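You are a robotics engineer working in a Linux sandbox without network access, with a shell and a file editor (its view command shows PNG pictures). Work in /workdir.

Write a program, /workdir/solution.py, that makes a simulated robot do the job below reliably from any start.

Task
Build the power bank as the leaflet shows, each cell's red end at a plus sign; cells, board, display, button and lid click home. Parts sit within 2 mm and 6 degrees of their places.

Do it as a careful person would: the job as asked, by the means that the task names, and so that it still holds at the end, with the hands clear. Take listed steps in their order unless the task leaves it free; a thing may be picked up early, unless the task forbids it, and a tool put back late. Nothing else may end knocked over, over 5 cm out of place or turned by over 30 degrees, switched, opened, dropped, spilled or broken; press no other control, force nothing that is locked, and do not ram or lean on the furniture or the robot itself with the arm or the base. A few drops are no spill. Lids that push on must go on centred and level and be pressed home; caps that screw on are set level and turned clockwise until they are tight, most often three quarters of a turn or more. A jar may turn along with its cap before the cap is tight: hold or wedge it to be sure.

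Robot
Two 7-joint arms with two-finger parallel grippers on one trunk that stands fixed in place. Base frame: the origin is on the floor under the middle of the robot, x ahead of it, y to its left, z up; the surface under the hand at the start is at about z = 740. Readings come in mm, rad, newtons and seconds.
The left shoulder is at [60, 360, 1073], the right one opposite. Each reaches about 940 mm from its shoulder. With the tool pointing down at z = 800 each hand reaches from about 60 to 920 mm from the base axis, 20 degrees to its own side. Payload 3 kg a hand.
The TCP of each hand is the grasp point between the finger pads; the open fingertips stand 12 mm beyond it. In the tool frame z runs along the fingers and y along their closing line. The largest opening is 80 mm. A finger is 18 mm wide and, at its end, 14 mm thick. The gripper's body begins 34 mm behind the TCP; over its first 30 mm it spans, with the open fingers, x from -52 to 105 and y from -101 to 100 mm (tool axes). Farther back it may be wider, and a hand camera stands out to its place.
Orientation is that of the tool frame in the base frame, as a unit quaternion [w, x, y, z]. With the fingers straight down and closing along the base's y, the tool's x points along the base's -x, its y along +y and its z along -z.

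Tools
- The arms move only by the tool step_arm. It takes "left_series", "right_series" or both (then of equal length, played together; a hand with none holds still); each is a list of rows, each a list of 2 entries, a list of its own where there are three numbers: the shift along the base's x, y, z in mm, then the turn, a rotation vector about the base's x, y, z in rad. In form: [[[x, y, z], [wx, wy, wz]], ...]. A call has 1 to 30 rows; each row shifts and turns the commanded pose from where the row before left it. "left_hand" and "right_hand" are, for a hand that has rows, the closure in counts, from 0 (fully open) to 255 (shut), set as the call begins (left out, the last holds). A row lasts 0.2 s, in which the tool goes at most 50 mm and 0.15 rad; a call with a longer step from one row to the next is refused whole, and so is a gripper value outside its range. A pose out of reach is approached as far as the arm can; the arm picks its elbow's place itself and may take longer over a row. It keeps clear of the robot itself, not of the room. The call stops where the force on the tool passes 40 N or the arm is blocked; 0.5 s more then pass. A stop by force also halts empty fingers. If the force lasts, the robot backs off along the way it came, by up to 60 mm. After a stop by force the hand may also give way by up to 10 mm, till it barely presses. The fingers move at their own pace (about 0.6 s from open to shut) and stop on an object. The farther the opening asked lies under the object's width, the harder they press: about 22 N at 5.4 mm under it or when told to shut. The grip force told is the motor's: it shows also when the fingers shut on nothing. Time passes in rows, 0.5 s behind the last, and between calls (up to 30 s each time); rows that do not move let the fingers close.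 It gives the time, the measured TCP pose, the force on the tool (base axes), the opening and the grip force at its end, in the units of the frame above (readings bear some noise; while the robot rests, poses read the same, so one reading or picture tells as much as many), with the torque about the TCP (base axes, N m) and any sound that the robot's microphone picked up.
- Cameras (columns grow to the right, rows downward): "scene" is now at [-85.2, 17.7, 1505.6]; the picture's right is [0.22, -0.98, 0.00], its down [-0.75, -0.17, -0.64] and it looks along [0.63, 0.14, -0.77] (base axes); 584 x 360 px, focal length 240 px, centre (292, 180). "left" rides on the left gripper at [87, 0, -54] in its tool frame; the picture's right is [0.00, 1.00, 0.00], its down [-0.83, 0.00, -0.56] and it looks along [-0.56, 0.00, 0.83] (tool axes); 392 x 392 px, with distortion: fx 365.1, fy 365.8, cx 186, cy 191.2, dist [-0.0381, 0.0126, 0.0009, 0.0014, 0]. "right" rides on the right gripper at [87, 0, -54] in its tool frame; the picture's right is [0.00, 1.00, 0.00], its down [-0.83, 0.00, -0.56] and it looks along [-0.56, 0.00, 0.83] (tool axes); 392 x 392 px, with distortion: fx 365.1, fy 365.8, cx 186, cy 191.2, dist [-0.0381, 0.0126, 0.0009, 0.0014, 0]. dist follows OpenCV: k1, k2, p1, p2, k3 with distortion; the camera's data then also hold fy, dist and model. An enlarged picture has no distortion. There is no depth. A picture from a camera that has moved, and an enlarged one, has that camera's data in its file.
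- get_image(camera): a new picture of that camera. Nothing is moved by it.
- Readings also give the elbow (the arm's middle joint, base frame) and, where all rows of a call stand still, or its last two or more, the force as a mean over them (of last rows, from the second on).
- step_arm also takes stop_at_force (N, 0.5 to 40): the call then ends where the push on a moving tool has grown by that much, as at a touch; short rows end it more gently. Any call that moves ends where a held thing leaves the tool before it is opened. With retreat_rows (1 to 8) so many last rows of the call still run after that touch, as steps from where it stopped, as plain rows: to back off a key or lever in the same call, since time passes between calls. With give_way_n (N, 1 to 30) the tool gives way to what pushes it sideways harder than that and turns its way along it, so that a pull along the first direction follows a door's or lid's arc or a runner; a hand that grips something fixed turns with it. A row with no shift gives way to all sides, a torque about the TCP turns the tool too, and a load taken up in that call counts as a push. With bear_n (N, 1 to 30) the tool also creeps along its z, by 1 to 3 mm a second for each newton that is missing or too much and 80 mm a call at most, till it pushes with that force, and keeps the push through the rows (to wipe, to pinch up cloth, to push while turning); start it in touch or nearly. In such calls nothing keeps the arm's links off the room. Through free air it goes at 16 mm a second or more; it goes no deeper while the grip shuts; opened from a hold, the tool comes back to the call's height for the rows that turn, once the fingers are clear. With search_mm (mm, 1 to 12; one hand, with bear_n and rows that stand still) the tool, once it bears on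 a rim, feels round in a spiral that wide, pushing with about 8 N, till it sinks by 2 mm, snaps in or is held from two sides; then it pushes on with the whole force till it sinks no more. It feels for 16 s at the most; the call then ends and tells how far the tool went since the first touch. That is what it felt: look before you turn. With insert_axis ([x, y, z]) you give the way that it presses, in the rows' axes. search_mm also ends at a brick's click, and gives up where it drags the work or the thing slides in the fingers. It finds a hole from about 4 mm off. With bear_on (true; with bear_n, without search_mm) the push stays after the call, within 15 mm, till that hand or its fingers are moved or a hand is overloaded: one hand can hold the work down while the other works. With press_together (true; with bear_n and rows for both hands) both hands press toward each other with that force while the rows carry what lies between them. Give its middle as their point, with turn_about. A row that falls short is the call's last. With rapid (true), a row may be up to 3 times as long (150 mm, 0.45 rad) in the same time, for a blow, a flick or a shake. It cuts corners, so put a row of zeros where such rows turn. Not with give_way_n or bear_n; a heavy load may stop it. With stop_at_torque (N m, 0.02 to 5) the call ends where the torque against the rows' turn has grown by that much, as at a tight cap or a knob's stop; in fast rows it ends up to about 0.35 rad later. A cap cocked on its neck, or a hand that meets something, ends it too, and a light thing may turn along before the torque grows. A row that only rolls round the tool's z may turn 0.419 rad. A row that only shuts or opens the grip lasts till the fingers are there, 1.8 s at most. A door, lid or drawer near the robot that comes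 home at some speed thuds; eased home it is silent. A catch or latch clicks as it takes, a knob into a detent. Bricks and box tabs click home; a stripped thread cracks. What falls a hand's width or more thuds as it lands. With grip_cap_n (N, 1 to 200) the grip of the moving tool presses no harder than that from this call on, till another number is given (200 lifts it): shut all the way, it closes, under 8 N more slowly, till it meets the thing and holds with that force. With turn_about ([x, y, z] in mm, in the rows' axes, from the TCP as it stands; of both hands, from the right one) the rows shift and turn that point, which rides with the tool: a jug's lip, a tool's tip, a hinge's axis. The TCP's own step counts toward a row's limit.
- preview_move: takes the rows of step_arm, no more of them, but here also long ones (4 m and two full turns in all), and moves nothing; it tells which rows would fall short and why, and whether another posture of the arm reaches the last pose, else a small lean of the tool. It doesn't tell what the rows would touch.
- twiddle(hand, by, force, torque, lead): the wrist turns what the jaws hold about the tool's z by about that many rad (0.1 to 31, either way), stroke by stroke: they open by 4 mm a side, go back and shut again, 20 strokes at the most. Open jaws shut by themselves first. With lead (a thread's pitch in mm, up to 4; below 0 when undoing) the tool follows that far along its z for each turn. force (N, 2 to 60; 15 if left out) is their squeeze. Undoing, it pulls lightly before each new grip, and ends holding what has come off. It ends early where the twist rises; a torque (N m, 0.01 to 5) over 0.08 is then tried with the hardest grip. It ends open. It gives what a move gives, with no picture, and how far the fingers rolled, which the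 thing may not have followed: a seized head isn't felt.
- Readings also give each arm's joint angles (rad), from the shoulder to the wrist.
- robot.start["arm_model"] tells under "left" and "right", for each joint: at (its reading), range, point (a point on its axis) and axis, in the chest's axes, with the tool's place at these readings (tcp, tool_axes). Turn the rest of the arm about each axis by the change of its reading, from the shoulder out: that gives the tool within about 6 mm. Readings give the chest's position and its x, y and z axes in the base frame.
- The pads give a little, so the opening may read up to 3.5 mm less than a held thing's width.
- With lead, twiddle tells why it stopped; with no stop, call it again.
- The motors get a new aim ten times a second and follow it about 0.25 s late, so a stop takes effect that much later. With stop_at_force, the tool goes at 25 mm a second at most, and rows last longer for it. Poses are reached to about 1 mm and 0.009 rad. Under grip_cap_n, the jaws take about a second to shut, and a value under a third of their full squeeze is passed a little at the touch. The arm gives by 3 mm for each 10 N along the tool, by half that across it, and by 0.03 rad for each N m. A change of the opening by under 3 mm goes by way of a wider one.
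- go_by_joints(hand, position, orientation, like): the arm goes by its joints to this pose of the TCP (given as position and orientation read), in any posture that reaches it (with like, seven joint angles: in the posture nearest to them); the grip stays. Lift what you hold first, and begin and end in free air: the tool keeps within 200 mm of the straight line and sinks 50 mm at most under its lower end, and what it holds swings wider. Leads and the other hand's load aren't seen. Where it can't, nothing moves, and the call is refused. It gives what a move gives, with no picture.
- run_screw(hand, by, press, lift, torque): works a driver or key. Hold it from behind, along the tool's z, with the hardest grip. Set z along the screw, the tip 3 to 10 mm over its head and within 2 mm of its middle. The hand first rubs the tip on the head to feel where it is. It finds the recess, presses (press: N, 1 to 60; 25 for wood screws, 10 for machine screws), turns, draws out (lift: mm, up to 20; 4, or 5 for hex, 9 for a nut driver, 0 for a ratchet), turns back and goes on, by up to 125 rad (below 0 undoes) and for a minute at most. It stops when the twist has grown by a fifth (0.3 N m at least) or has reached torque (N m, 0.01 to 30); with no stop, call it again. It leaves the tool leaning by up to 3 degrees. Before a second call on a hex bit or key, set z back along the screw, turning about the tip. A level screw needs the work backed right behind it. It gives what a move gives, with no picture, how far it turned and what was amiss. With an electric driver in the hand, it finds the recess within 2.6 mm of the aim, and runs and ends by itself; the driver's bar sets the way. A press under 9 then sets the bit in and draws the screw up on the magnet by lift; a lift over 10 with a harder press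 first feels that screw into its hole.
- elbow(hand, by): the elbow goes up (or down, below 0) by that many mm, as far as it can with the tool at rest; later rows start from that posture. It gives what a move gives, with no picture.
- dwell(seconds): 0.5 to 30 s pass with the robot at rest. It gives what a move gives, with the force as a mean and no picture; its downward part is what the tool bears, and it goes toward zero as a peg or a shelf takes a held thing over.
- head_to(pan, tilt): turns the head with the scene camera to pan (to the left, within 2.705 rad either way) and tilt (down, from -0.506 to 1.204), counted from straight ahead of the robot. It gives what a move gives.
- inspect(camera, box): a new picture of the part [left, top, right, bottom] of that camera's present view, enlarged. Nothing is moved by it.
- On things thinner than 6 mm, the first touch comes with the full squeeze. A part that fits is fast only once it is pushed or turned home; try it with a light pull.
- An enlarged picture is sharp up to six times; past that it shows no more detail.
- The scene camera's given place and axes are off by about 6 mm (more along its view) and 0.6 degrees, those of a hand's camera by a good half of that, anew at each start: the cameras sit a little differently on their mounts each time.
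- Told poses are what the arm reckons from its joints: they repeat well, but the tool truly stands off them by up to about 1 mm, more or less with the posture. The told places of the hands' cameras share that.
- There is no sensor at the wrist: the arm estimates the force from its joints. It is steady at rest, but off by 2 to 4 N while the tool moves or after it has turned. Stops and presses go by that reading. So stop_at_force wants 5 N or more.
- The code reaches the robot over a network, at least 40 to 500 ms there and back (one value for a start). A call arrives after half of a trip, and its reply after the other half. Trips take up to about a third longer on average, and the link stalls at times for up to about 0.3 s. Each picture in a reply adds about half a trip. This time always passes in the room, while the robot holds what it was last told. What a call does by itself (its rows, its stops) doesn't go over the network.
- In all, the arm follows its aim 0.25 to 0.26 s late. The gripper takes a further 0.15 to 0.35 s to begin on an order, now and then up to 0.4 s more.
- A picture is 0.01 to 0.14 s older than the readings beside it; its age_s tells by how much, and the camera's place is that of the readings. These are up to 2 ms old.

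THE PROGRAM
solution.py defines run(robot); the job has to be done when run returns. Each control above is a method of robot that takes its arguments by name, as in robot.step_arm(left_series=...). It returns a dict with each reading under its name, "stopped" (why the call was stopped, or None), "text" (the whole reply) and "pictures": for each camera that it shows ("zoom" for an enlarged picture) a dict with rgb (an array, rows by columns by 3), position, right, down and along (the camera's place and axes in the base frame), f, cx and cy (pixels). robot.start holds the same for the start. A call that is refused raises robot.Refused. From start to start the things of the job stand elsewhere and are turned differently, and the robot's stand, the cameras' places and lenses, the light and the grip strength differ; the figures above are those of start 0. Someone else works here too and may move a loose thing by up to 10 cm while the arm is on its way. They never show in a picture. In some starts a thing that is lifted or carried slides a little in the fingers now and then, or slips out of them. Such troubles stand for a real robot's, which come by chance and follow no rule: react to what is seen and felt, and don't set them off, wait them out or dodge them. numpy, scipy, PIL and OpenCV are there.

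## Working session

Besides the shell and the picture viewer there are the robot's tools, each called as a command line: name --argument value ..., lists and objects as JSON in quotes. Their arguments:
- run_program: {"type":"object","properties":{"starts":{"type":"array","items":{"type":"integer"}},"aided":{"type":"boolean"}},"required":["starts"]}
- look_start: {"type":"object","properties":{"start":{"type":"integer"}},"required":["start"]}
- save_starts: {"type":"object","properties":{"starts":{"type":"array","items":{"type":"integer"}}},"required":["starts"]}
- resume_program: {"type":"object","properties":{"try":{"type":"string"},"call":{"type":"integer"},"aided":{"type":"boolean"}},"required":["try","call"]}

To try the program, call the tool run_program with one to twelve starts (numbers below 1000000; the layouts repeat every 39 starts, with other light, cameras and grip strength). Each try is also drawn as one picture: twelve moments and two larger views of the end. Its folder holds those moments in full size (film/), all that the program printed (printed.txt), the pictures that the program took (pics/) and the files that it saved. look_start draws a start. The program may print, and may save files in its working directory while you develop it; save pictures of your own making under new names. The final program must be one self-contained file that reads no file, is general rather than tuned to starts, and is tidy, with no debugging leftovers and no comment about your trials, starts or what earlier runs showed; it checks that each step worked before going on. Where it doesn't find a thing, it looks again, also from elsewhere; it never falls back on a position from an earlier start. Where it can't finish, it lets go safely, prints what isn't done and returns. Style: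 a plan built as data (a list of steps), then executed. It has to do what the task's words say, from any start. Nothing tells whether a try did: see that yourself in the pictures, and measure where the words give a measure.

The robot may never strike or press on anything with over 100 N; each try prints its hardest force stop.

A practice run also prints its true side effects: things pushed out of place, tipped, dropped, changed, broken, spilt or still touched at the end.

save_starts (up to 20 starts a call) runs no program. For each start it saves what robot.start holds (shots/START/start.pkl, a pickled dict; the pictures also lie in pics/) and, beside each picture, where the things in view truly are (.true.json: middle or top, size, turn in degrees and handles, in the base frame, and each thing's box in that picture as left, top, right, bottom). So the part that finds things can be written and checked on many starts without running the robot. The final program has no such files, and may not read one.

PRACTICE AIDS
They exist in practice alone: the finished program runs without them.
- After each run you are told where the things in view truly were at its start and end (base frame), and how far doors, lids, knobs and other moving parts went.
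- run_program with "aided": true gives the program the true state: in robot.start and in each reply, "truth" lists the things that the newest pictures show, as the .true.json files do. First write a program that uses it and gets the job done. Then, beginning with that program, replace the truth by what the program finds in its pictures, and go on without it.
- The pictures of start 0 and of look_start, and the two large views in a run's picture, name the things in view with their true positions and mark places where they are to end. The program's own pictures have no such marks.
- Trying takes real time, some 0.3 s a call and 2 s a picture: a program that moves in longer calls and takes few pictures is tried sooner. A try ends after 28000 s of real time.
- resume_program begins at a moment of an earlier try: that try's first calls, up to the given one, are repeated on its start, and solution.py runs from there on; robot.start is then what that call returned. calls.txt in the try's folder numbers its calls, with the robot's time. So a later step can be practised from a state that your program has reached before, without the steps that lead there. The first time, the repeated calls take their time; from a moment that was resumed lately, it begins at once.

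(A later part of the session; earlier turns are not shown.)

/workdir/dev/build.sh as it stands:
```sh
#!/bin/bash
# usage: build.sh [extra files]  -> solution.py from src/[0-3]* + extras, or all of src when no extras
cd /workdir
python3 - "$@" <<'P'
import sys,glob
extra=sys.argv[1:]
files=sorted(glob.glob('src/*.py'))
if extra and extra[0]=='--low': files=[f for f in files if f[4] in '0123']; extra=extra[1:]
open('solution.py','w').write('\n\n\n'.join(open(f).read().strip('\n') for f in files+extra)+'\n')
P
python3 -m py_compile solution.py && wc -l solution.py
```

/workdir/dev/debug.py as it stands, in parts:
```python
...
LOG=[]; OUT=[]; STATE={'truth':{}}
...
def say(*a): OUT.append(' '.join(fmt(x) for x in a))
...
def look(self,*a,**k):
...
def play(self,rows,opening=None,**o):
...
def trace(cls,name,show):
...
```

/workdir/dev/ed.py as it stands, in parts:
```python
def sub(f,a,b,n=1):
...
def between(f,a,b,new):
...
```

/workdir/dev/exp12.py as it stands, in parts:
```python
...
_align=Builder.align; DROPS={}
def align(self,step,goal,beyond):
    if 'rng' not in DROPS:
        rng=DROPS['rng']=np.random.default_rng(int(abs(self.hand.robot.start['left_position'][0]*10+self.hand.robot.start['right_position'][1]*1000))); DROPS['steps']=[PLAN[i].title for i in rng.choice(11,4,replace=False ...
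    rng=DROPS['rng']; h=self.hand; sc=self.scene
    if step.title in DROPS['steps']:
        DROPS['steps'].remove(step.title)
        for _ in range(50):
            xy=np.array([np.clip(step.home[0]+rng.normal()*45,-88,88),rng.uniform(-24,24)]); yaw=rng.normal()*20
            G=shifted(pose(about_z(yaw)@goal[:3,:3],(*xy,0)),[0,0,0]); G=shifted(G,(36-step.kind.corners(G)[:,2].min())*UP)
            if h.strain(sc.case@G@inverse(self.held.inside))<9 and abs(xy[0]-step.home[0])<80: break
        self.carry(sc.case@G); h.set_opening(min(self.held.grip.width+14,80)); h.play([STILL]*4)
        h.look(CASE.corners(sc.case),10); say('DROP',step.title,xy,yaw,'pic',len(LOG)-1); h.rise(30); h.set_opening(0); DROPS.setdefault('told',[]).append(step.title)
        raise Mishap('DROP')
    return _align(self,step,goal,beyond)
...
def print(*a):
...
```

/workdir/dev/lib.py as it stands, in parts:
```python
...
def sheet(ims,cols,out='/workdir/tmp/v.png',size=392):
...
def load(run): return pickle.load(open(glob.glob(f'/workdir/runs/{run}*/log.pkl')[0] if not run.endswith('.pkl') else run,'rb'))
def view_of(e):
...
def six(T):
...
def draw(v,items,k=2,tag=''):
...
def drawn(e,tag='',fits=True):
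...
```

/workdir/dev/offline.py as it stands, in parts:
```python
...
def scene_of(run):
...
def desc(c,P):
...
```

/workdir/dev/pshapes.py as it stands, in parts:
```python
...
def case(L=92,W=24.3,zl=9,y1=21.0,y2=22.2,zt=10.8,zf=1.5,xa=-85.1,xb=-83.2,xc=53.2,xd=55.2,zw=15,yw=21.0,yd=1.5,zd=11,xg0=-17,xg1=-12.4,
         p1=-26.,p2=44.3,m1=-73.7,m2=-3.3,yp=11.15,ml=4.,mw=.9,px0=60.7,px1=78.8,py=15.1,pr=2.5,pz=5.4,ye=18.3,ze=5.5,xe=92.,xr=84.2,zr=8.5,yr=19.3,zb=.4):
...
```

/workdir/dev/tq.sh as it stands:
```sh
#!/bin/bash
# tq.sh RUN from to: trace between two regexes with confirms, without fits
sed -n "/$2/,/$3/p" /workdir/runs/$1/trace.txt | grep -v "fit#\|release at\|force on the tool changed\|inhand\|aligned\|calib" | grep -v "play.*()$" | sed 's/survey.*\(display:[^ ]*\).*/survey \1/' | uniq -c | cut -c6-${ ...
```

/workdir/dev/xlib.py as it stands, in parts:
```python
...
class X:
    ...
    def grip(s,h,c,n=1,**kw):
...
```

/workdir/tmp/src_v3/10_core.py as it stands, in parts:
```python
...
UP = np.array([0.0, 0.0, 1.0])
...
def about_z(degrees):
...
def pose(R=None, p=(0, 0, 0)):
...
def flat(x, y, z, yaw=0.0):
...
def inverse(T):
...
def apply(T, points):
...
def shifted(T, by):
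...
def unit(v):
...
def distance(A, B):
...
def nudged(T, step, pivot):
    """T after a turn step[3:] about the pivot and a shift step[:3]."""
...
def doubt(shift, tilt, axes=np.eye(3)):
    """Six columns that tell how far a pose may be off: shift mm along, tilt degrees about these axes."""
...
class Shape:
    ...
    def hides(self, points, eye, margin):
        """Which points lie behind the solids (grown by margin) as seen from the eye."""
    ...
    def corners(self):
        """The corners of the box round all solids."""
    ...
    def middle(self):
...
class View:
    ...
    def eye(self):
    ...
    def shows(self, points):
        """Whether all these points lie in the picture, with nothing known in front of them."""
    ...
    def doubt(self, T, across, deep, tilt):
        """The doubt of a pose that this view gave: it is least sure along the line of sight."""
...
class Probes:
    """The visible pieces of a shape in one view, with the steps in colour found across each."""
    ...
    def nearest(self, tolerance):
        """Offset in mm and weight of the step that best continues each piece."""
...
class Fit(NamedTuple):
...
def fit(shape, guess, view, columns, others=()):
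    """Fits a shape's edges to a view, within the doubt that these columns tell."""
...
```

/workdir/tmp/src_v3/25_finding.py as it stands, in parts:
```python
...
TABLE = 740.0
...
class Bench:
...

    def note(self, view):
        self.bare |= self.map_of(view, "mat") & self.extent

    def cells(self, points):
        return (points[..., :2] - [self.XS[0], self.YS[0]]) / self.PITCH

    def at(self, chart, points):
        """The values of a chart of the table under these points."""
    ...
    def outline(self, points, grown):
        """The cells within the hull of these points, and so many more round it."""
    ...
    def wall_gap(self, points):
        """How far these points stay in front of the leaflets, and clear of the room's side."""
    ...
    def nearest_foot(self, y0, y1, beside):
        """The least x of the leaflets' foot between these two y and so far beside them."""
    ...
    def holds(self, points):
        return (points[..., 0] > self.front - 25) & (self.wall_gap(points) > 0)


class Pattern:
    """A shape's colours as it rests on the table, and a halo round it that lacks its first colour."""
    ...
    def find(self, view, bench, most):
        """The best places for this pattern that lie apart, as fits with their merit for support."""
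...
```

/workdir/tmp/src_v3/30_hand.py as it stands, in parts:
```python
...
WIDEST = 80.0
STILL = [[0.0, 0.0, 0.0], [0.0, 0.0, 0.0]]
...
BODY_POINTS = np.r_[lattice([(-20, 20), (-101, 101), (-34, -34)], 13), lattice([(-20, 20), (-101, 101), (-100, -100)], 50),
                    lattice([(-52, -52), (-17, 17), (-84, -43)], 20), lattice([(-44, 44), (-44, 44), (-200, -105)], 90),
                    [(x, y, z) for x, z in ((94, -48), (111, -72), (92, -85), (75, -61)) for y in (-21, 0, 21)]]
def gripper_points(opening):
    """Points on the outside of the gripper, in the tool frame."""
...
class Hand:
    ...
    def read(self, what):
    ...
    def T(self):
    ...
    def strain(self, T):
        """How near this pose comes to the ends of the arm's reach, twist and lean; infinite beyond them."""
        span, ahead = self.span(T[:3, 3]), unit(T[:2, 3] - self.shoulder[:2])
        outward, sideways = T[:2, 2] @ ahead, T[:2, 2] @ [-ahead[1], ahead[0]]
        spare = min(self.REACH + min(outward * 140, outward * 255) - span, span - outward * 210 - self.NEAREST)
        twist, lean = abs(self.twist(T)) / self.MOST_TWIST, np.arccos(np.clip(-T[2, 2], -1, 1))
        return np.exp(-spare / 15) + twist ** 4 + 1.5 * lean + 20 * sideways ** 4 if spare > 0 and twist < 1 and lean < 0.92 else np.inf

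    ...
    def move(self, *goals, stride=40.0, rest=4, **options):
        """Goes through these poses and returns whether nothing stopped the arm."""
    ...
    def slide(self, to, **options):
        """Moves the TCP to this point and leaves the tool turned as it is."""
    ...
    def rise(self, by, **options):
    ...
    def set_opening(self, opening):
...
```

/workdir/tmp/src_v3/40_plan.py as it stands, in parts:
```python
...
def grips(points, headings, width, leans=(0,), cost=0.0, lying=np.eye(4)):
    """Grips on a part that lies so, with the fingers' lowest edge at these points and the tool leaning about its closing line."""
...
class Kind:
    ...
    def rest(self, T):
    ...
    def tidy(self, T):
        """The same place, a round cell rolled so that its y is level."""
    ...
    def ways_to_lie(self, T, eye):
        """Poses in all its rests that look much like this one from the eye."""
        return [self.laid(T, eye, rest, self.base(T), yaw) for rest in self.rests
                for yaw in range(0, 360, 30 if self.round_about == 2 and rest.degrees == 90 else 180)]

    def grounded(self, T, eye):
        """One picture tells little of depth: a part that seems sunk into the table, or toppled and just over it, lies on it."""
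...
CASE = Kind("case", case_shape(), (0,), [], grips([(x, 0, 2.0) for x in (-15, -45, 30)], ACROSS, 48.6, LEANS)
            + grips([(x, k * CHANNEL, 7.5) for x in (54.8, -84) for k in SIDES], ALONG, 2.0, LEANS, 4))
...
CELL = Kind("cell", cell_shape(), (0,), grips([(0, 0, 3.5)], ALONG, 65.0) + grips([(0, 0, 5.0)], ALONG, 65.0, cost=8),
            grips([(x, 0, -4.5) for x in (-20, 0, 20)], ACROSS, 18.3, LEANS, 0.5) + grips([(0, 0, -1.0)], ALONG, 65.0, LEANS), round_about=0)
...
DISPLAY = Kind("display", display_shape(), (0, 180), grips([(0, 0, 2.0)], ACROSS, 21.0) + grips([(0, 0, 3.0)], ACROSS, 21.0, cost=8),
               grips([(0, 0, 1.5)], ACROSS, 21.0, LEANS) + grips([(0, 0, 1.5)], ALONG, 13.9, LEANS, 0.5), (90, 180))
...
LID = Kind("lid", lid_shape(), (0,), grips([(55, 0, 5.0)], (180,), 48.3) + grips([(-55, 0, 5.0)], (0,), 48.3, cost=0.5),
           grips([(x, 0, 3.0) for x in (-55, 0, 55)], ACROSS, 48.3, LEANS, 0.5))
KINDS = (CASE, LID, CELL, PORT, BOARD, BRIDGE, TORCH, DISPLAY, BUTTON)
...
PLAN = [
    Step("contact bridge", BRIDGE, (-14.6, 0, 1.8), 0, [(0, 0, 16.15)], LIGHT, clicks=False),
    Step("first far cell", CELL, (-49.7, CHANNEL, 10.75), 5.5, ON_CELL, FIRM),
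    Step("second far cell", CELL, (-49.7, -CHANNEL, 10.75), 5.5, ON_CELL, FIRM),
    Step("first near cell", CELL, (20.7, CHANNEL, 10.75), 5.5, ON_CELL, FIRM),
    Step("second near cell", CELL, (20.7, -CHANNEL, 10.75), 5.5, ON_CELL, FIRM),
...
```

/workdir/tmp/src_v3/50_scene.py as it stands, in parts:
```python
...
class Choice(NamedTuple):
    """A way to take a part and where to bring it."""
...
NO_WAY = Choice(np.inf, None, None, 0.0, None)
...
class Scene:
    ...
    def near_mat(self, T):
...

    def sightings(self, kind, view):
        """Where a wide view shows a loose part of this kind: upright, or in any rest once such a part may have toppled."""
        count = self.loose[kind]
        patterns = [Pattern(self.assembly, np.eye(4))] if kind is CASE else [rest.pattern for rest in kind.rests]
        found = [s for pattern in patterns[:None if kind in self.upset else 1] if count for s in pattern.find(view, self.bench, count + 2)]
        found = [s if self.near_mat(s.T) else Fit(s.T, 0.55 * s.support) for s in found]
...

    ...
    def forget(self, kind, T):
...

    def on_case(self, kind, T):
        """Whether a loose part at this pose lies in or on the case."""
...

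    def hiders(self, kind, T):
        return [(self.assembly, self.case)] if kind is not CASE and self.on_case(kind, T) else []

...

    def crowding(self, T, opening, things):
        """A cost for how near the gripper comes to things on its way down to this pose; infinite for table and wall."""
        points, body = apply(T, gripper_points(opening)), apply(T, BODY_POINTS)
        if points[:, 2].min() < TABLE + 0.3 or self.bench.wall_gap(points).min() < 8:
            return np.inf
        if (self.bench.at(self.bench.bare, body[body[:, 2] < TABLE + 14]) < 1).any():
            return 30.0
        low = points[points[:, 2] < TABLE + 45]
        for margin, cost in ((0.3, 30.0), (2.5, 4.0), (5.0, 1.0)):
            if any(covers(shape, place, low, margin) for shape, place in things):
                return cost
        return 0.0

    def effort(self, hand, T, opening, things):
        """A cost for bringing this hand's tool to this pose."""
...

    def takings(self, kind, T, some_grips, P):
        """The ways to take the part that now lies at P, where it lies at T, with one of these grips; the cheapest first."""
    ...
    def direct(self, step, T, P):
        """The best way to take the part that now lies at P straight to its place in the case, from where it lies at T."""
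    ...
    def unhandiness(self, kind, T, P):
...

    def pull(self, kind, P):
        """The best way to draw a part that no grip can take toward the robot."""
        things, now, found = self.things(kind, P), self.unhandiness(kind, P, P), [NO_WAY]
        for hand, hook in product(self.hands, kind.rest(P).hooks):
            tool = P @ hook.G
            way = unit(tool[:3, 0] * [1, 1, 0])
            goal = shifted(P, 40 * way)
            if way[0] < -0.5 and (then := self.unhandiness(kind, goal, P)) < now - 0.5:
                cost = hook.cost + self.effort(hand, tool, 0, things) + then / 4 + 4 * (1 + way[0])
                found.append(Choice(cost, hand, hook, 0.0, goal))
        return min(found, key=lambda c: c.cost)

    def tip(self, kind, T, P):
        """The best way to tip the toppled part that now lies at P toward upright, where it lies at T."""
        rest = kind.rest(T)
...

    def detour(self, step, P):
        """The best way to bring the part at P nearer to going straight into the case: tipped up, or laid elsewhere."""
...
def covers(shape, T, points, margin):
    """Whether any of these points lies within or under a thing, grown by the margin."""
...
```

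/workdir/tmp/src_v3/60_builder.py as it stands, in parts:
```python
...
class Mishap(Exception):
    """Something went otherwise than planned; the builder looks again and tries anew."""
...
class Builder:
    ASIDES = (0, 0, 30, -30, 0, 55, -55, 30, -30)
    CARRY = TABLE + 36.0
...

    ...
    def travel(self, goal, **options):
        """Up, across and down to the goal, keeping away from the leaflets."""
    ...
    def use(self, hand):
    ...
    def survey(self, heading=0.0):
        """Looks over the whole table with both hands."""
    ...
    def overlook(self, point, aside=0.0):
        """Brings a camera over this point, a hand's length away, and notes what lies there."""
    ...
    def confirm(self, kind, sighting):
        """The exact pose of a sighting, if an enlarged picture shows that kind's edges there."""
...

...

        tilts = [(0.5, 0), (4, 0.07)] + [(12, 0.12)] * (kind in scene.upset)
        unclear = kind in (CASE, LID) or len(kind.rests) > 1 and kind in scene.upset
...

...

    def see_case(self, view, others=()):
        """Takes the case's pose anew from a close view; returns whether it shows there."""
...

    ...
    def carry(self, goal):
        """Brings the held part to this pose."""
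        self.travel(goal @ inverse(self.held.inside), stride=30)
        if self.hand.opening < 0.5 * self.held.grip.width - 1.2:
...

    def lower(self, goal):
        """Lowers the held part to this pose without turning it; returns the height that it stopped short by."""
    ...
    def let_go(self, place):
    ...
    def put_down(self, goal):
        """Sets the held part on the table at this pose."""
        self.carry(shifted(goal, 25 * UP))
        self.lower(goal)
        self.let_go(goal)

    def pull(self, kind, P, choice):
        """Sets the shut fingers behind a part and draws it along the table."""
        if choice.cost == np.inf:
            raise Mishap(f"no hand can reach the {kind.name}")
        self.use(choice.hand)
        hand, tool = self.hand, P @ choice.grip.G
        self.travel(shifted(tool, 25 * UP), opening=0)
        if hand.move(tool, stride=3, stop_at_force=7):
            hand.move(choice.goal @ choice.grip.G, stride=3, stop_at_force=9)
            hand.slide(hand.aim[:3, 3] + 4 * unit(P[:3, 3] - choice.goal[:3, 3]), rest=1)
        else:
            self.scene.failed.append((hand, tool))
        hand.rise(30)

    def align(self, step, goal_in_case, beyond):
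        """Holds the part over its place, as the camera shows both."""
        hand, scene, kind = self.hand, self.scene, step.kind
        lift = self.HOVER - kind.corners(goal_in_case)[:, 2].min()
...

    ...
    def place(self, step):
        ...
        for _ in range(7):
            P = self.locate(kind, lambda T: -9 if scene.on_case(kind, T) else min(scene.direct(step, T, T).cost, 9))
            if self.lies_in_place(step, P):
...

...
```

```bash
cd /workdir; cat > tmp/fp3.py <<'E'
import sys,time; sys.path.insert(0,'/workdir/dev')
from lib import *
ims=[]
for run,ids,kind in (('046_start4',(75,110,125),DISPLAY),):
    L=load(run)
    for i in ids:
        e=L[i]; view=view_of(e); fs=[f for f in e['fits'] if f['name']==kind.name]; guess=fs[0]['guess']; shape=kind.shape
        print(i,'guess',kind.middle(guess),six(guess)[3:],[t['centre'] for t in e['truth'] if 'display' in t['name']])
        def settle(T, tilt):
            found = fit(shape, T, view, view.doubt(T, 1.5 + 0.012 * kind.size, 7, (tilt, tilt, min(250 / kind.size, 7))))
            return fit(shape, kind.tidy(found.T), view, view.doubt(found.T, 0.7, 3, (tilt / 2, tilt / 2, 2)))
        t=time.time()
        for name,H in (('25',[(T,25) for T in kind.ways_to_lie(guess,view.eye)]),
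                       ('dirs',[(nudged(T,np.r_[0,0,0,np.radians(28)*about_z(a)[:,0]],kind.middle(T)),12) for T in kind.ways_to_lie(guess,view.eye) for a in range(0,360,60)])):
            fits=[settle(*h) for h in H]; f=max(fits,key=lambda f:f.evidence); print('  ',name,'%.2f %.0f'%(f.support,f.evidence),kind.middle(f.T),six(f.T)[3:],'%.1fs'%(time.time()-t))
            ims.append(draw(view,[(shape,f.T,[])],tag=f'{i} {name}'))
sheet(ims,6,size=255)
E
python tmp/fp3.py
```

```text
75 guess [628.29 -26.42 743.24] [  0.     0.   -66.69] [[625.0, -20.0, 749.0]]
   25 0.17 41 [627.87 -29.29 744.93] [-121.86   22.13  -35.79] 0.2s
   dirs 0.26 50 [625.33 -27.02 756.9 ] [ -62.71   53.75 -132.9 ] 1.1s
110 guess [626.76 -20.97 742.5 ] [   0.      0.   -146.67] [[625.0, -21.0, 749.0]]
   25 0.88 101 [625.   -20.37 749.24] [-43.27  -0.49  29.21] 0.2s
   dirs 0.88 101 [625.   -20.37 749.25] [  43.27    0.5  -150.77] 1.1s
125 guess [624.11 -19.25 746.48] [   0.      0.   -149.36] [[624.0, -19.0, 748.0]]
   25 0.81 91 [624.15 -18.28 748.74] [-16.54  -3.52  31.18] 0.2s
   dirs 0.91 102 [624.76 -19.94 747.  ] [  33.55   -1.91 -151.8 ] 1.1s
```

View /workdir/tmp/v.png

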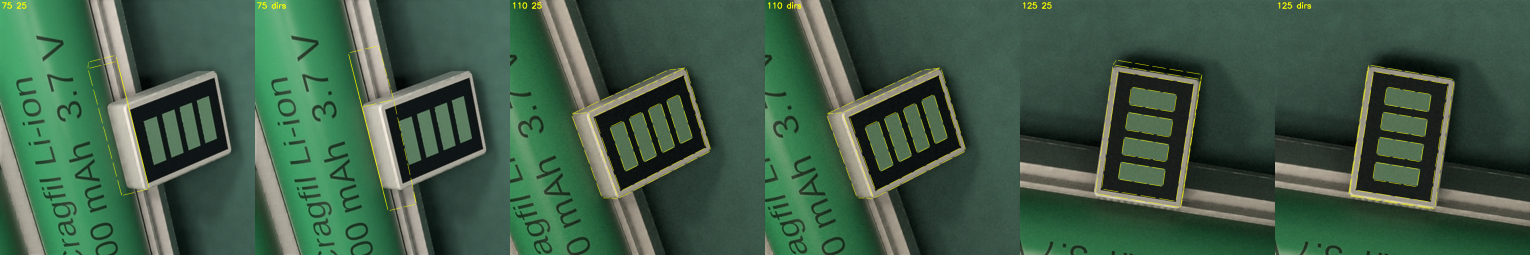

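```bash
cd /workdir; cat > tmp/r101.py <<'E'
import sys; sys.path.insert(0,'/workdir/dev')
from offline import *
sc=scene_of('040_start101'); sc.case=flat(674.4,77,740,-58.2); sc.loose[CELL]=1; sc.upset.add(CELL); sc.seen[CELL]=[]
print('foot',[(y,np.interp(y,sc.bench.YS,sc.bench.foot)) for y in (100,150,190,230,280)])
P=flat(835.9,191.2,749.3,-131.4)
for c in sc.takings(CELL,P,CELL.rests[0].moving,P)[:4]: print(desc(c,P))
print(desc(sc.detour(PLAN[4],P),P),desc(sc.pull(CELL,P),P))
# map: cell against the foot at various yaws
for run in ('040_start101','040_start97','040_start103','040_start108'):
  sc=scene_of(run); sc.case=None; sc.seen={k:[] for k in KINDS}
  for y in (-100,0,100,200,350):
    row=[]
    for yaw in (0,30,60,90,120,150):
        P=flat(0,y,749.3,yaw); P[0,3]=800; P[0,3]+=sc.bench.wall_gap(CELL.corners(P)*[1,1,0]+[0,0,745]).min()+6
        t=sc.takings(CELL,P,CELL.rests[0].moving,P); row.append('%3.0f'%t[0].cost if t else ' - ')
    print(run[9:],y,'x %.0f'%P[0,3],*row)
E
python tmp/r101.py
```

```text
foot [(100, np.float64(884.0)), (150, np.float64(876.0)), (190, np.float64(876.0)), (230, np.float64(876.0)), (280, np.float64(876.0))]
none none
101 -100 x 972  -   -   -   -   -   - 
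101 0 x 880  -   -   -   -   -   - 
101 100 x 864   1   2  -   -   -   - 
101 200 x 852   1   1  -   -   -    1
101 350 x 852   1   1  -   -   -    1
97 -100 x 792   1   1  -   -   -    1
97 0 x 788   1   1  -   -   -    1
97 100 x 788   1   1  -   -   -    1
97 200 x 788   1   1  -   -   -    1
97 350 x 972  -   -   -   -   -   - 
103 -100 x 836   1   1  -   -   -    1
103 0 x 844   2  -   -   -   -    1
103 100 x 856   1  -   -   -    2   1
103 200 x 972  -   -   -   -   -   - 
103 350 x 968  -   -   -   -   -   - 
108 -100 x 716   1   1  -   -   -    1
108 0 x 716   1   1  -   -   -    1
108 100 x 716   1   1  -   -   -    1
108 200 x 724   1  -   -   -   -    1
108 350 x 972  -   -   -   -   -   - 
```

```bash
cd /workdir; cat dev/ed.py; python - <<'E'
import sys; sys.path.insert(0,'dev')
from ed import *
sub('src/30_hand.py',"""        spare = min(self.REACH + min(outward * 140, outward * 255) - span, span - outward * 210 - self.NEAREST)
""","""        farthest, nearest = self.REACH + min(outward * 140, outward * 255), max(self.NEAREST + outward * 210, 90 + outward * 845)
        spare = min(farthest - span, span - nearest)
""")
sub('src/25_finding.py',"(self.wall_gap(points) > 0)","(self.wall_gap(points) > -8)")
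sub('src/25_finding.py','''    def cells(self, points):''','''    def cover(self, corners):
        self.bare &= ~self.outline(corners, 1)

    def cells(self, points):''')
sub('src/40_plan.py',"range(0, 360, 30 if self.round_about == 2 and rest.degrees == 90 else 180)]","range(0, 360, 30 if self.round_about == 2 and rest.degrees == 90 else 90 if self.size < 30 else 180)]\n\n"
'''    def ways_to_lean(self, T):
        """This pose tipped to all sides, as when a part leans on another."""
        return [nudged(T, np.r_[0, 0, 0, 0.5 * about_z(side)[:, 0]], self.middle(T)) for side in range(0, 360, 60)]''')
between('src/50_scene.py','    def sightings(self','    def note(self','''    def trust(self, kind, T):
        """Off the mat there is much that only looks like a part, and the case has much that looks like a toppled one."""
        return 0.55 if not self.near_mat(T) else 0.7 if kind.rest(T).degrees and self.on_case(kind, T, 8) else 1.0

    def sightings(self, kind, view):
        """Where a wide view shows a loose part of this kind: upright, or in any rest once such a part may have toppled."""
        count = self.loose[kind]
        patterns = [Pattern(self.assembly, np.eye(4))] if kind is CASE else [rest.pattern for rest in kind.rests]
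        found = [s for pattern in patterns[:None if kind in self.upset else 1] if count for s in pattern.find(view, self.bench, count + 2)]
        found = [Fit(s.T, s.support * self.trust(kind, s.T)) for s in found]
        return [s for s in found if s.support > 0.3]

    def appeal(self, step, sighting):
        """Which sighting to go for: the surest, and of several parts first one that lies on the case, then a handy one."""
        if self.loose[step.kind] == 1:
            return sighting.support
        cost = -15 if self.on_case(step.kind, sighting.T, 20) else min(self.direct(step, sighting.T, sighting.T).cost, 9)
        return min(sighting.support, 0.7) - 0.01 * cost

    def case_shows_through(self, kind, T, view):
        """Whether a close view shows the case's edges where a part at this pose would hide them."""
        if kind is CASE or not self.on_case(kind, T, 25):
            return False
        probes = Probes(view, self.assembly, fit(self.assembly, self.case, view, doubt(1.5, (0.1, 0.1, 0.9))).T)
        behind = kind.shape.hides(apply(inverse(T), 2 * probes.points - view.eye), apply(inverse(T), view.eye), 0.4)
        return behind.sum() > 4 and probes.nearest(0.25)[1][behind].mean() > 0.63

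''')
between('src/50_scene.py','    def on_case(self','    def hiders(self','''    def on_case(self, kind, T, border=0.0):
        """Whether a loose part at this pose lies in or on the case, or within this border of it."""
        return self.case is not None and (np.abs(apply(inverse(self.case), kind.middle(T))[:2]) - border < (95, 25)).all()

''')
between('src/50_scene.py','    def crowding(self','    def effort(self','''    def crowding(self, T, opening, things):
        """A cost for how near the gripper comes to things on its way down to this pose; infinite for table and wall."""
        points, body = apply(T, gripper_points(opening)), apply(T, BODY_POINTS)
        gap = self.bench.wall_gap(points).min()
        if points[:, 2].min() < TABLE + 0.3 or gap < -6 or self.bench.wall_gap(body).min() < 8:
            return np.inf
        if (self.bench.at(self.bench.bare, body[body[:, 2] < TABLE + 14]) < 1).any():
            return 30.0
        low = points[points[:, 2] < TABLE + 45]
        costs = (cost for margin, cost in ((0.3, 30.0), (2.5, 4.0), (5.0, 1.0)) if any(covers(*thing, low, margin) for thing in things))
        return next(costs, 0.0) + max(0.0, 8 - gap) / 2

''')
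between('src/50_scene.py','    def pull(self','    def tip(self','''    def pull(self, kind, P):
        """The best way to draw a part that no grip can take toward the robot: hooked from behind, or else pinched as it lies."""
        things, now, found = self.things(kind, P), self.unhandiness(kind, P, P), [NO_WAY]
        pinches = grips([(*kind.middle(P)[:2] - (4, 0), TABLE + 1.5)], range(-30, 31, 10), WIDEST, (0, -15, -28), 4, P)
        for hand, hold in product(self.hands, kind.rest(P).hooks + pinches * (kind not in (CASE, LID))):
            tool = P @ hold.G
            way = unit(tool[:3, 0] * [1, 1, 0])
            goal = shifted(P, 40 * way)
            if way[0] < -0.5 and (then := self.unhandiness(kind, goal, P)) < now - 0.5:
                cost = hold.cost + self.effort(hand, tool, hold.width, things) + then / 4 + 4 * (1 + way[0])
                found.append(Choice(cost, hand, hold, hold.width, goal))
        return min(found, key=lambda c: c.cost)

''')
B='src/60_builder.py'
sub(B,"ASIDES = (0, 0, 30, -30, 0, 55, -55, 30, -30)","ASIDES = (0, 0, 30, -30, 0, 55, -55, 30, -30, 0, 55, -55)")
between(B,'        tilts = [(0.5, 0)','    def see_case(','''        upset = kind in scene.upset
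        guesses = kind.ways_to_lie(guess, view.eye) if kind in (CASE, LID) or upset and len(kind.rests) > 1 else [guess]
        tilts = [(0.5, 0), (4, 0.07)] + [(12, 0.12)] * upset
        lying = [max(((settle(T, tilt), cost) for tilt, cost in tilts), key=lambda f: f[0].support - f[1])[0] for T in guesses]
        leaning = [settle(tipped, 12) for T in guesses * upset for tipped in kind.ways_to_lean(T)]
        fits = lying + [Fit(f.T, f.support, 0.8 * f.evidence) for f in leaning if f.support > 0.62]
        for found in sorted(fits, key=lambda f: -f.evidence):
            plain = found.T[2, 2] > 0.96
            if found.support > max(0.45, 0.25 / sighting.support) and (plain or not scene.case_shows_through(kind, found.T, view)):
                return Fit(kind.grounded(kind.tidy(found.T), view.eye), sighting.support)
        return None

    def locate(self, kind, appeal=lambda sighting: sighting.support):
        """Finds a part of this kind, going by the appeal of its sightings; looks round anew and from other sides if need be."""
        scene = self.scene
        for again, aside in enumerate((self.aside, 35, -35)):
            if again:
                scene.upset.add(kind)
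                self.survey(aside / 2)
            dismissed = []
            for _ in range(5):
                sightings = [s for s in scene.seen[kind] if all(distance(s.T, T) > 20 for T in dismissed)]
                if not sightings:
                    break
                guess = max(sightings, key=appeal)
                wide = self.overlook(kind.middle(guess.T), aside)
                near = [s for s in scene.seen[kind] if wide.shows(kind.corners(s.T))]
                for sighting in sorted(near, key=lambda s: distance(s.T, guess.T) / 100 - s.support)[:2]:
                    found = self.confirm(kind, sighting)
                    scene.forget(kind, sighting.T)
                    if found:
                        scene.seen[kind].insert(0, found)
                        return found.T
                    dismissed.append(sighting.T)
                if not near:
                    dismissed.append(guess.T)
        raise Mishap(f"no {kind.name} is to be seen")

''')
sub(B,'''"""Brings the held part to this pose."""
        self.travel(goal @ inverse(self.held.inside), stride=30)''','''"""Brings the held part to this pose; gently, since what falls rolls on at the pace it was carried at."""
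        self.travel(goal @ inverse(self.held.inside), stride=15)''')
sub(B,'''        self.lower(goal)
        self.let_go(goal)
''','''        if self.lower(goal) > 6:
            self.hand.rise(20)
            self.scene.bench.cover(self.held.kind.corners(goal))
            raise Mishap(f"something lies where the {self.held.kind.name} was to be set down")
        self.let_go(goal)
''')
between(B,'    def pull(self','    def align(self','''    def pull(self, kind, P, choice):
        """Sets the fingers behind or round a part and draws it along the table."""
        if choice.cost == np.inf:
            raise Mishap(f"no hand can reach the {kind.name}")
        self.use(choice.hand)
        hand, tool = self.hand, P @ choice.grip.G
        self.travel(shifted(tool, 25 * UP), opening=choice.opening)
        if hand.move(tool, stride=3, stop_at_force=7):
            hand.set_opening(0)
            hand.move(choice.goal @ choice.grip.G, stride=3, stop_at_force=9)
            hand.set_opening(choice.opening)
            hand.slide(hand.aim[:3, 3] + 4 * unit(P[:3, 3] - choice.goal[:3, 3]), rest=1)
        else:
            self.scene.failed.append((hand, tool))
        hand.rise(30)

''')
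sub(B,"self.locate(kind, lambda T: -9 if scene.on_case(kind, T) else min(scene.direct(step, T, T).cost, 9))","self.locate(kind, lambda sighting: scene.appeal(step, sighting))")
E
cat >> tmp/r101.py <<'E'
print('pulls')
for run in ('040_start101','040_start97','040_start103','040_start108'):
  sc=scene_of(run); sc.case=None; sc.seen={k:[] for k in KINDS}
  for y in (0,100,200):
    row=[]
    for yaw in (30,45,60,75,90,105,120,135):
        P=flat(0,y,749.3,yaw); P[0,3]=800; P[0,3]+=sc.bench.wall_gap(CELL.corners(P)*[1,1,0]+[0,0,745]).min()+6
        t=sc.takings(CELL,P,CELL.rests[0].moving,P); c=sc.pull(CELL,P); row.append('%3.0f'%t[0].cost if t else 'p%2.0f'%c.cost if c.hand else ' - ')
    print(run[9:],y,'x %.0f'%P[0,3],*row)
E
python tmp/r101.py | sed -n '2,3p;/pulls/,$p'
```

```text
def sub(f,a,b,n=1):
    f='/workdir/src/'+f if '/' not in f else f
    s=open(f).read(); assert a in s,(f,a); open(f,'w').write(s.replace(a,b) if n==0 else s.replace(a,b,n))
def between(f,a,b,new):
    f='/workdir/src/'+f if '/' not in f else f
    s=open(f).read(); i=s.index(a); j=s.index(b,i) if b else len(s); open(f,'w').write(s[:i]+new+s[j:])
none 11.5 left w80 open80 head-0 lean15 goal [795.9 191.2 749.3]
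101 -100 x 972  -   -   -   -   -   - 
pulls
101 0 x 883  -   -   -   -   -   -   -   - 
101 100 x 867   2 p18 p18 p18   6 p25 p22 p22
101 200 x 855   1 p16 p16 p16   6 p17 p17 p17
97 0 x 791   1 p15 p14 p16   6 p17 p15 p15
97 100 x 791   1 p12 p12 p13   6 p13 p13 p13
97 200 x 791   1 p13 p13 p13   6 p13 p12 p12
103 0 x 847 p25  -   -   -   -   -   -  p24
103 100 x 855  -   -   -  p21   6 p20   2   1
103 200 x 975  -   -   -   -   -   -   -   - 
108 0 x 719   1 p12 p12 p13   6 p13 p12 p12
108 100 x 719   1 p12 p12 p14   6 p12 p11 p11
108 200 x 727 p12 p11 p13 p16 p18 p14 p12 p12
```

```bash
cd /workdir; python - <<'E'
import sys; sys.path.insert(0,'dev')
from ed import *
f='dev/exp12.py'
sub(f,"rng.choice(11,4,replace=False,p=np.array([3,1,1,1,1,3,3,3,2,2,2])/22)]","rng.choice(11,3,replace=False,p=np.array([0,0,1,1,0,2,6,3,1,3,5])/22)]+['first far cell']")
sub(f,"        for _ in range(50):","""        if step.title=='first far cell':
            y=min((0,100,200),key=lambda y:sc.bench.nearest_foot(y,y,30)+abs(y-sc.case[1,3])*-0.2); x=min(sc.bench.nearest_foot(y,y,30),860)
            goals=[flat(x-75,y,749.3,yaw) for yaw in rng.uniform(50,130)+np.array([0,180])]; G=min(goals,key=lambda G:h.strain(G@inverse(self.held.inside)))
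            if h.strain(G@inverse(self.held.inside))<9:
                self.put_down(G); tool=grips([(x-125,y,744)],(0,),0,(-20,))[0].G
                self.travel(shifted(tool,25*UP),opening=0); h.move(tool,stride=5,stop_at_force=7); h.slide(tool[:3,3]+[65,0,0],stride=15); h.slide(tool[:3,3]+[20,0,40]); h.play([STILL]*10)
                h.look(); say('DROP',step.title,G[:2,3],'wall','pic',len(LOG)-1); DROPS.setdefault('told',[]).append('wall')
                self.scene.upset.add(CELL); self.overlook(G[:3,3]+[50,0,0]); raise Mishap('DROP')
            return _align(self,step,goal,beyond)
        for _ in range(50):""")
E
dev/build.sh dev/debug.py dev/exp12.py
```

```text
1952 solution.py
```

run_program --starts '[26,4]' --aided true

```text
start 26: the program ran to its end; ended at 1258 s after 572 calls; force stops 0; side effects: none; picture: runs/047_start26/film.png
truly, at the start (base frame, mm): power bank case middle [559.0, 49.0, 747.0], turned 15.0 degrees; contact bridge middle [592.0, -165.0, 752.0], turned -106.0 degrees; port plate middle [581.0, -205.0, 753.0], turned -106.0 degrees; torch plate middle [569.0, -245.0, 753.0], turned -106.0 degrees; round cell middle [471.0, 201.0, 753.0], turned 22.0 degrees; round cell middle [613.0, 362.0, 749.0], turned -172.0 degrees; round cell middle [632.0, 329.0, 749.0], turned -27.0 degrees; round cell middle [713.0, 109.0, 749.0], turned -95.0 degrees; charging board middle [594.0, -52.0, 747.0], turned -54.0 degrees; power bank lid middle [739.0, -155.0, 747.0], turned -86.0 degrees; cell board middle [560.0, 250.0, 746.0], turned -90.0 degrees; fittings board middle [513.0, -186.0, 745.0], turned -106.0 degrees; round loudspeaker middle [588.0, -402.0, 754.0], turned -90.0 degrees; slim battery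 middle [648.0, -440.0, 754.0], turned -90.0 degrees; small parts board middle [560.0, -440.0, 745.0], turned -90.0 degrees; power bank leaflet middle [911.0, -38.0, 873.0], turned -88.0 degrees
truly, at the end (base frame, mm): power bank case middle [557.0, 54.0, 747.0], turned 17.0 degrees; port plate middle [641.0, 79.0, 751.0], turned 17.0 degrees; round cell middle [507.0, 50.0, 751.0], turned 17.0 degrees; round cell middle [574.0, 70.0, 751.0], turned 17.0 degrees; round cell middle [580.0, 49.0, 751.0], turned 17.0 degrees; round cell middle [513.0, 28.0, 751.0], turned 17.0 degrees; charging board middle [624.0, 74.0, 753.0], turned 17.0 degrees; charge display middle [619.0, 79.0, 758.0], turned 17.0 degrees; button cap middle [624.0, 61.0, 760.0], turned 46.0 degrees; power bank lid middle [557.0, 54.0, 758.0], turned 17.0 degrees
seated 11 t=1258 drops: ['wall', 'display', 'button', 'port plate']

start 4: the program ran to its end; ended at 1696 s after 931 calls; force stops 0; side effects: none; picture: runs/047_start4/film.png
truly, at the start (base frame, mm): power bank case middle [753.0, -54.0, 747.0], turned -73.0 degrees; contact bridge middle [622.0, -159.0, 752.0], turned -92.0 degrees; port plate middle [621.0, -201.0, 753.0], turned -92.0 degrees; torch plate middle [620.0, -243.0, 753.0], turned -92.0 degrees; round cell middle [576.0, 154.0, 753.0], turned 10.0 degrees; round cell middle [638.0, 295.0, 749.0], turned -25.0 degrees; round cell middle [635.0, 200.0, 753.0], turned -90.0 degrees; round cell middle [635.0, 47.0, 749.0], turned 176.0 degrees; charging board middle [645.0, -342.0, 747.0], turned -166.0 degrees; charge display middle [545.0, -228.0, 754.0], turned -92.0 degrees; button cap middle [479.0, -196.0, 756.0], turned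 -92.0 degrees; power bank lid middle [473.0, -11.0, 747.0], turned -129.0 degrees; torch lamp middle [588.0, -452.0, 754.0], turned -90.0 degrees; fittings board middle [551.0, -199.0, 745.0], turned -92.0 degrees; round loudspeaker middle [638.0, -452.0, 754.0], turned -90.0 degrees; main board middle [525.0, -490.0, 752.0], turned -90.0 degrees
truly, at the end (base frame, mm): power bank case middle [652.0, -33.0, 747.0], turned -149.0 degrees; port plate middle [621.0, -201.0, 753.0], turned -92.0 degrees; torch plate middle [620.0, -243.0, 753.0], turned -92.0 degrees; round cell middle [629.0, -34.0, 751.0], turned -149.0 degrees; round cell middle [641.0, -53.0, 751.0], turned -149.0 degrees; round cell middle [690.0, 2.0, 751.0], turned -149.0 degrees; round cell middle [701.0, -17.0, 751.0], turned -149.0 degrees; charging board middle [593.0, -70.0, 753.0], turned -149.0 degrees; power bank lid middle [473.0, -11.0, 747.0], turned -129.0 degrees
seated 7 t=1696 drops: ['first near cell', 'button']
```

```bash
cd /workdir; cat > dev/drops.py <<'E'
import re,sys,glob
sys.path.insert(0,'/workdir/dev')
from lib import *
ims=[]
for d in sorted(glob.glob(f'/workdir/runs/{sys.argv[1]}_start*')):
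    r=d.split('/')[-1]; L=load(d+'/log.pkl'); T=open(d+'/trace.txt').read()
    for m in re.finditer(r'DROP (.*?) \[.*pic (\d+)',T):
        title=m.group(1); n=len(re.findall('===== '+title,T)); print(r[9:],title,'tries',n,end='; ')
        if n>=int(sys.argv[2]): ims.append(drawn(L[int(m.group(2))],f'{r[9:]} {title} #{m.group(2)} n{n}',False))
if ims: sheet(ims,5,size=300)
E
python dev/drops.py 047 0; echo; dev/tq.sh 047_start4 "DROP button" "===== torch" 130 | sed 's/survey.*/survey/' | head -50; grep -n "pulled\|shifted cell" runs/047_start26/trace.txt | cut -c1-150
```

```text
26 first far cell tries 2; 26 display tries 2; 26 button tries 3; 26 port plate tries 2; 4 first near cell tries 3; 4 button tries 12; 
 1 DROP button [44.87 -0.99] 7.01 pic 72
 1   !! set_in DROP
 1 ===== button t=502
 1   confirm button None
 1   survey
 1   survey
 1   !! locate no button is to be seen
 1 ===== button t=605
 1   survey
 1   survey
 1   !! locate no button is to be seen
 1 ===== button t=705
 1   survey
 1   survey
 1   !! locate no button is to be seen
 1 ===== button t=805
 1   survey
 1   survey
 1   survey
 1   !! locate no button is to be seen
 1 ===== button t=959
 1   survey
 1   survey
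 1   !! locate no button is to be seen
 1 ===== button t=1058
 1   survey
 1   survey
 1   !! locate no button is to be seen
 1 ===== button t=1156
 1   survey
 1   survey
 1   !! locate no button is to be seen
 1 ===== button t=1255
 1   survey
 1   survey
 1   survey
 1   !! locate no button is to be seen
 1 ===== button t=1400
 1   survey
 1   survey
 1   !! locate no button is to be seen
 1 ===== button t=1498
 1   survey
 1   survey
 1   !! locate no button is to be seen
 1 ===== button t=1594
 1   survey
 1   survey
 1   !! locate no button is to be seen
4351:  pulled lid 1.06 [698.0 -159.9 740.0 0.00 0.00 -85.83]
```

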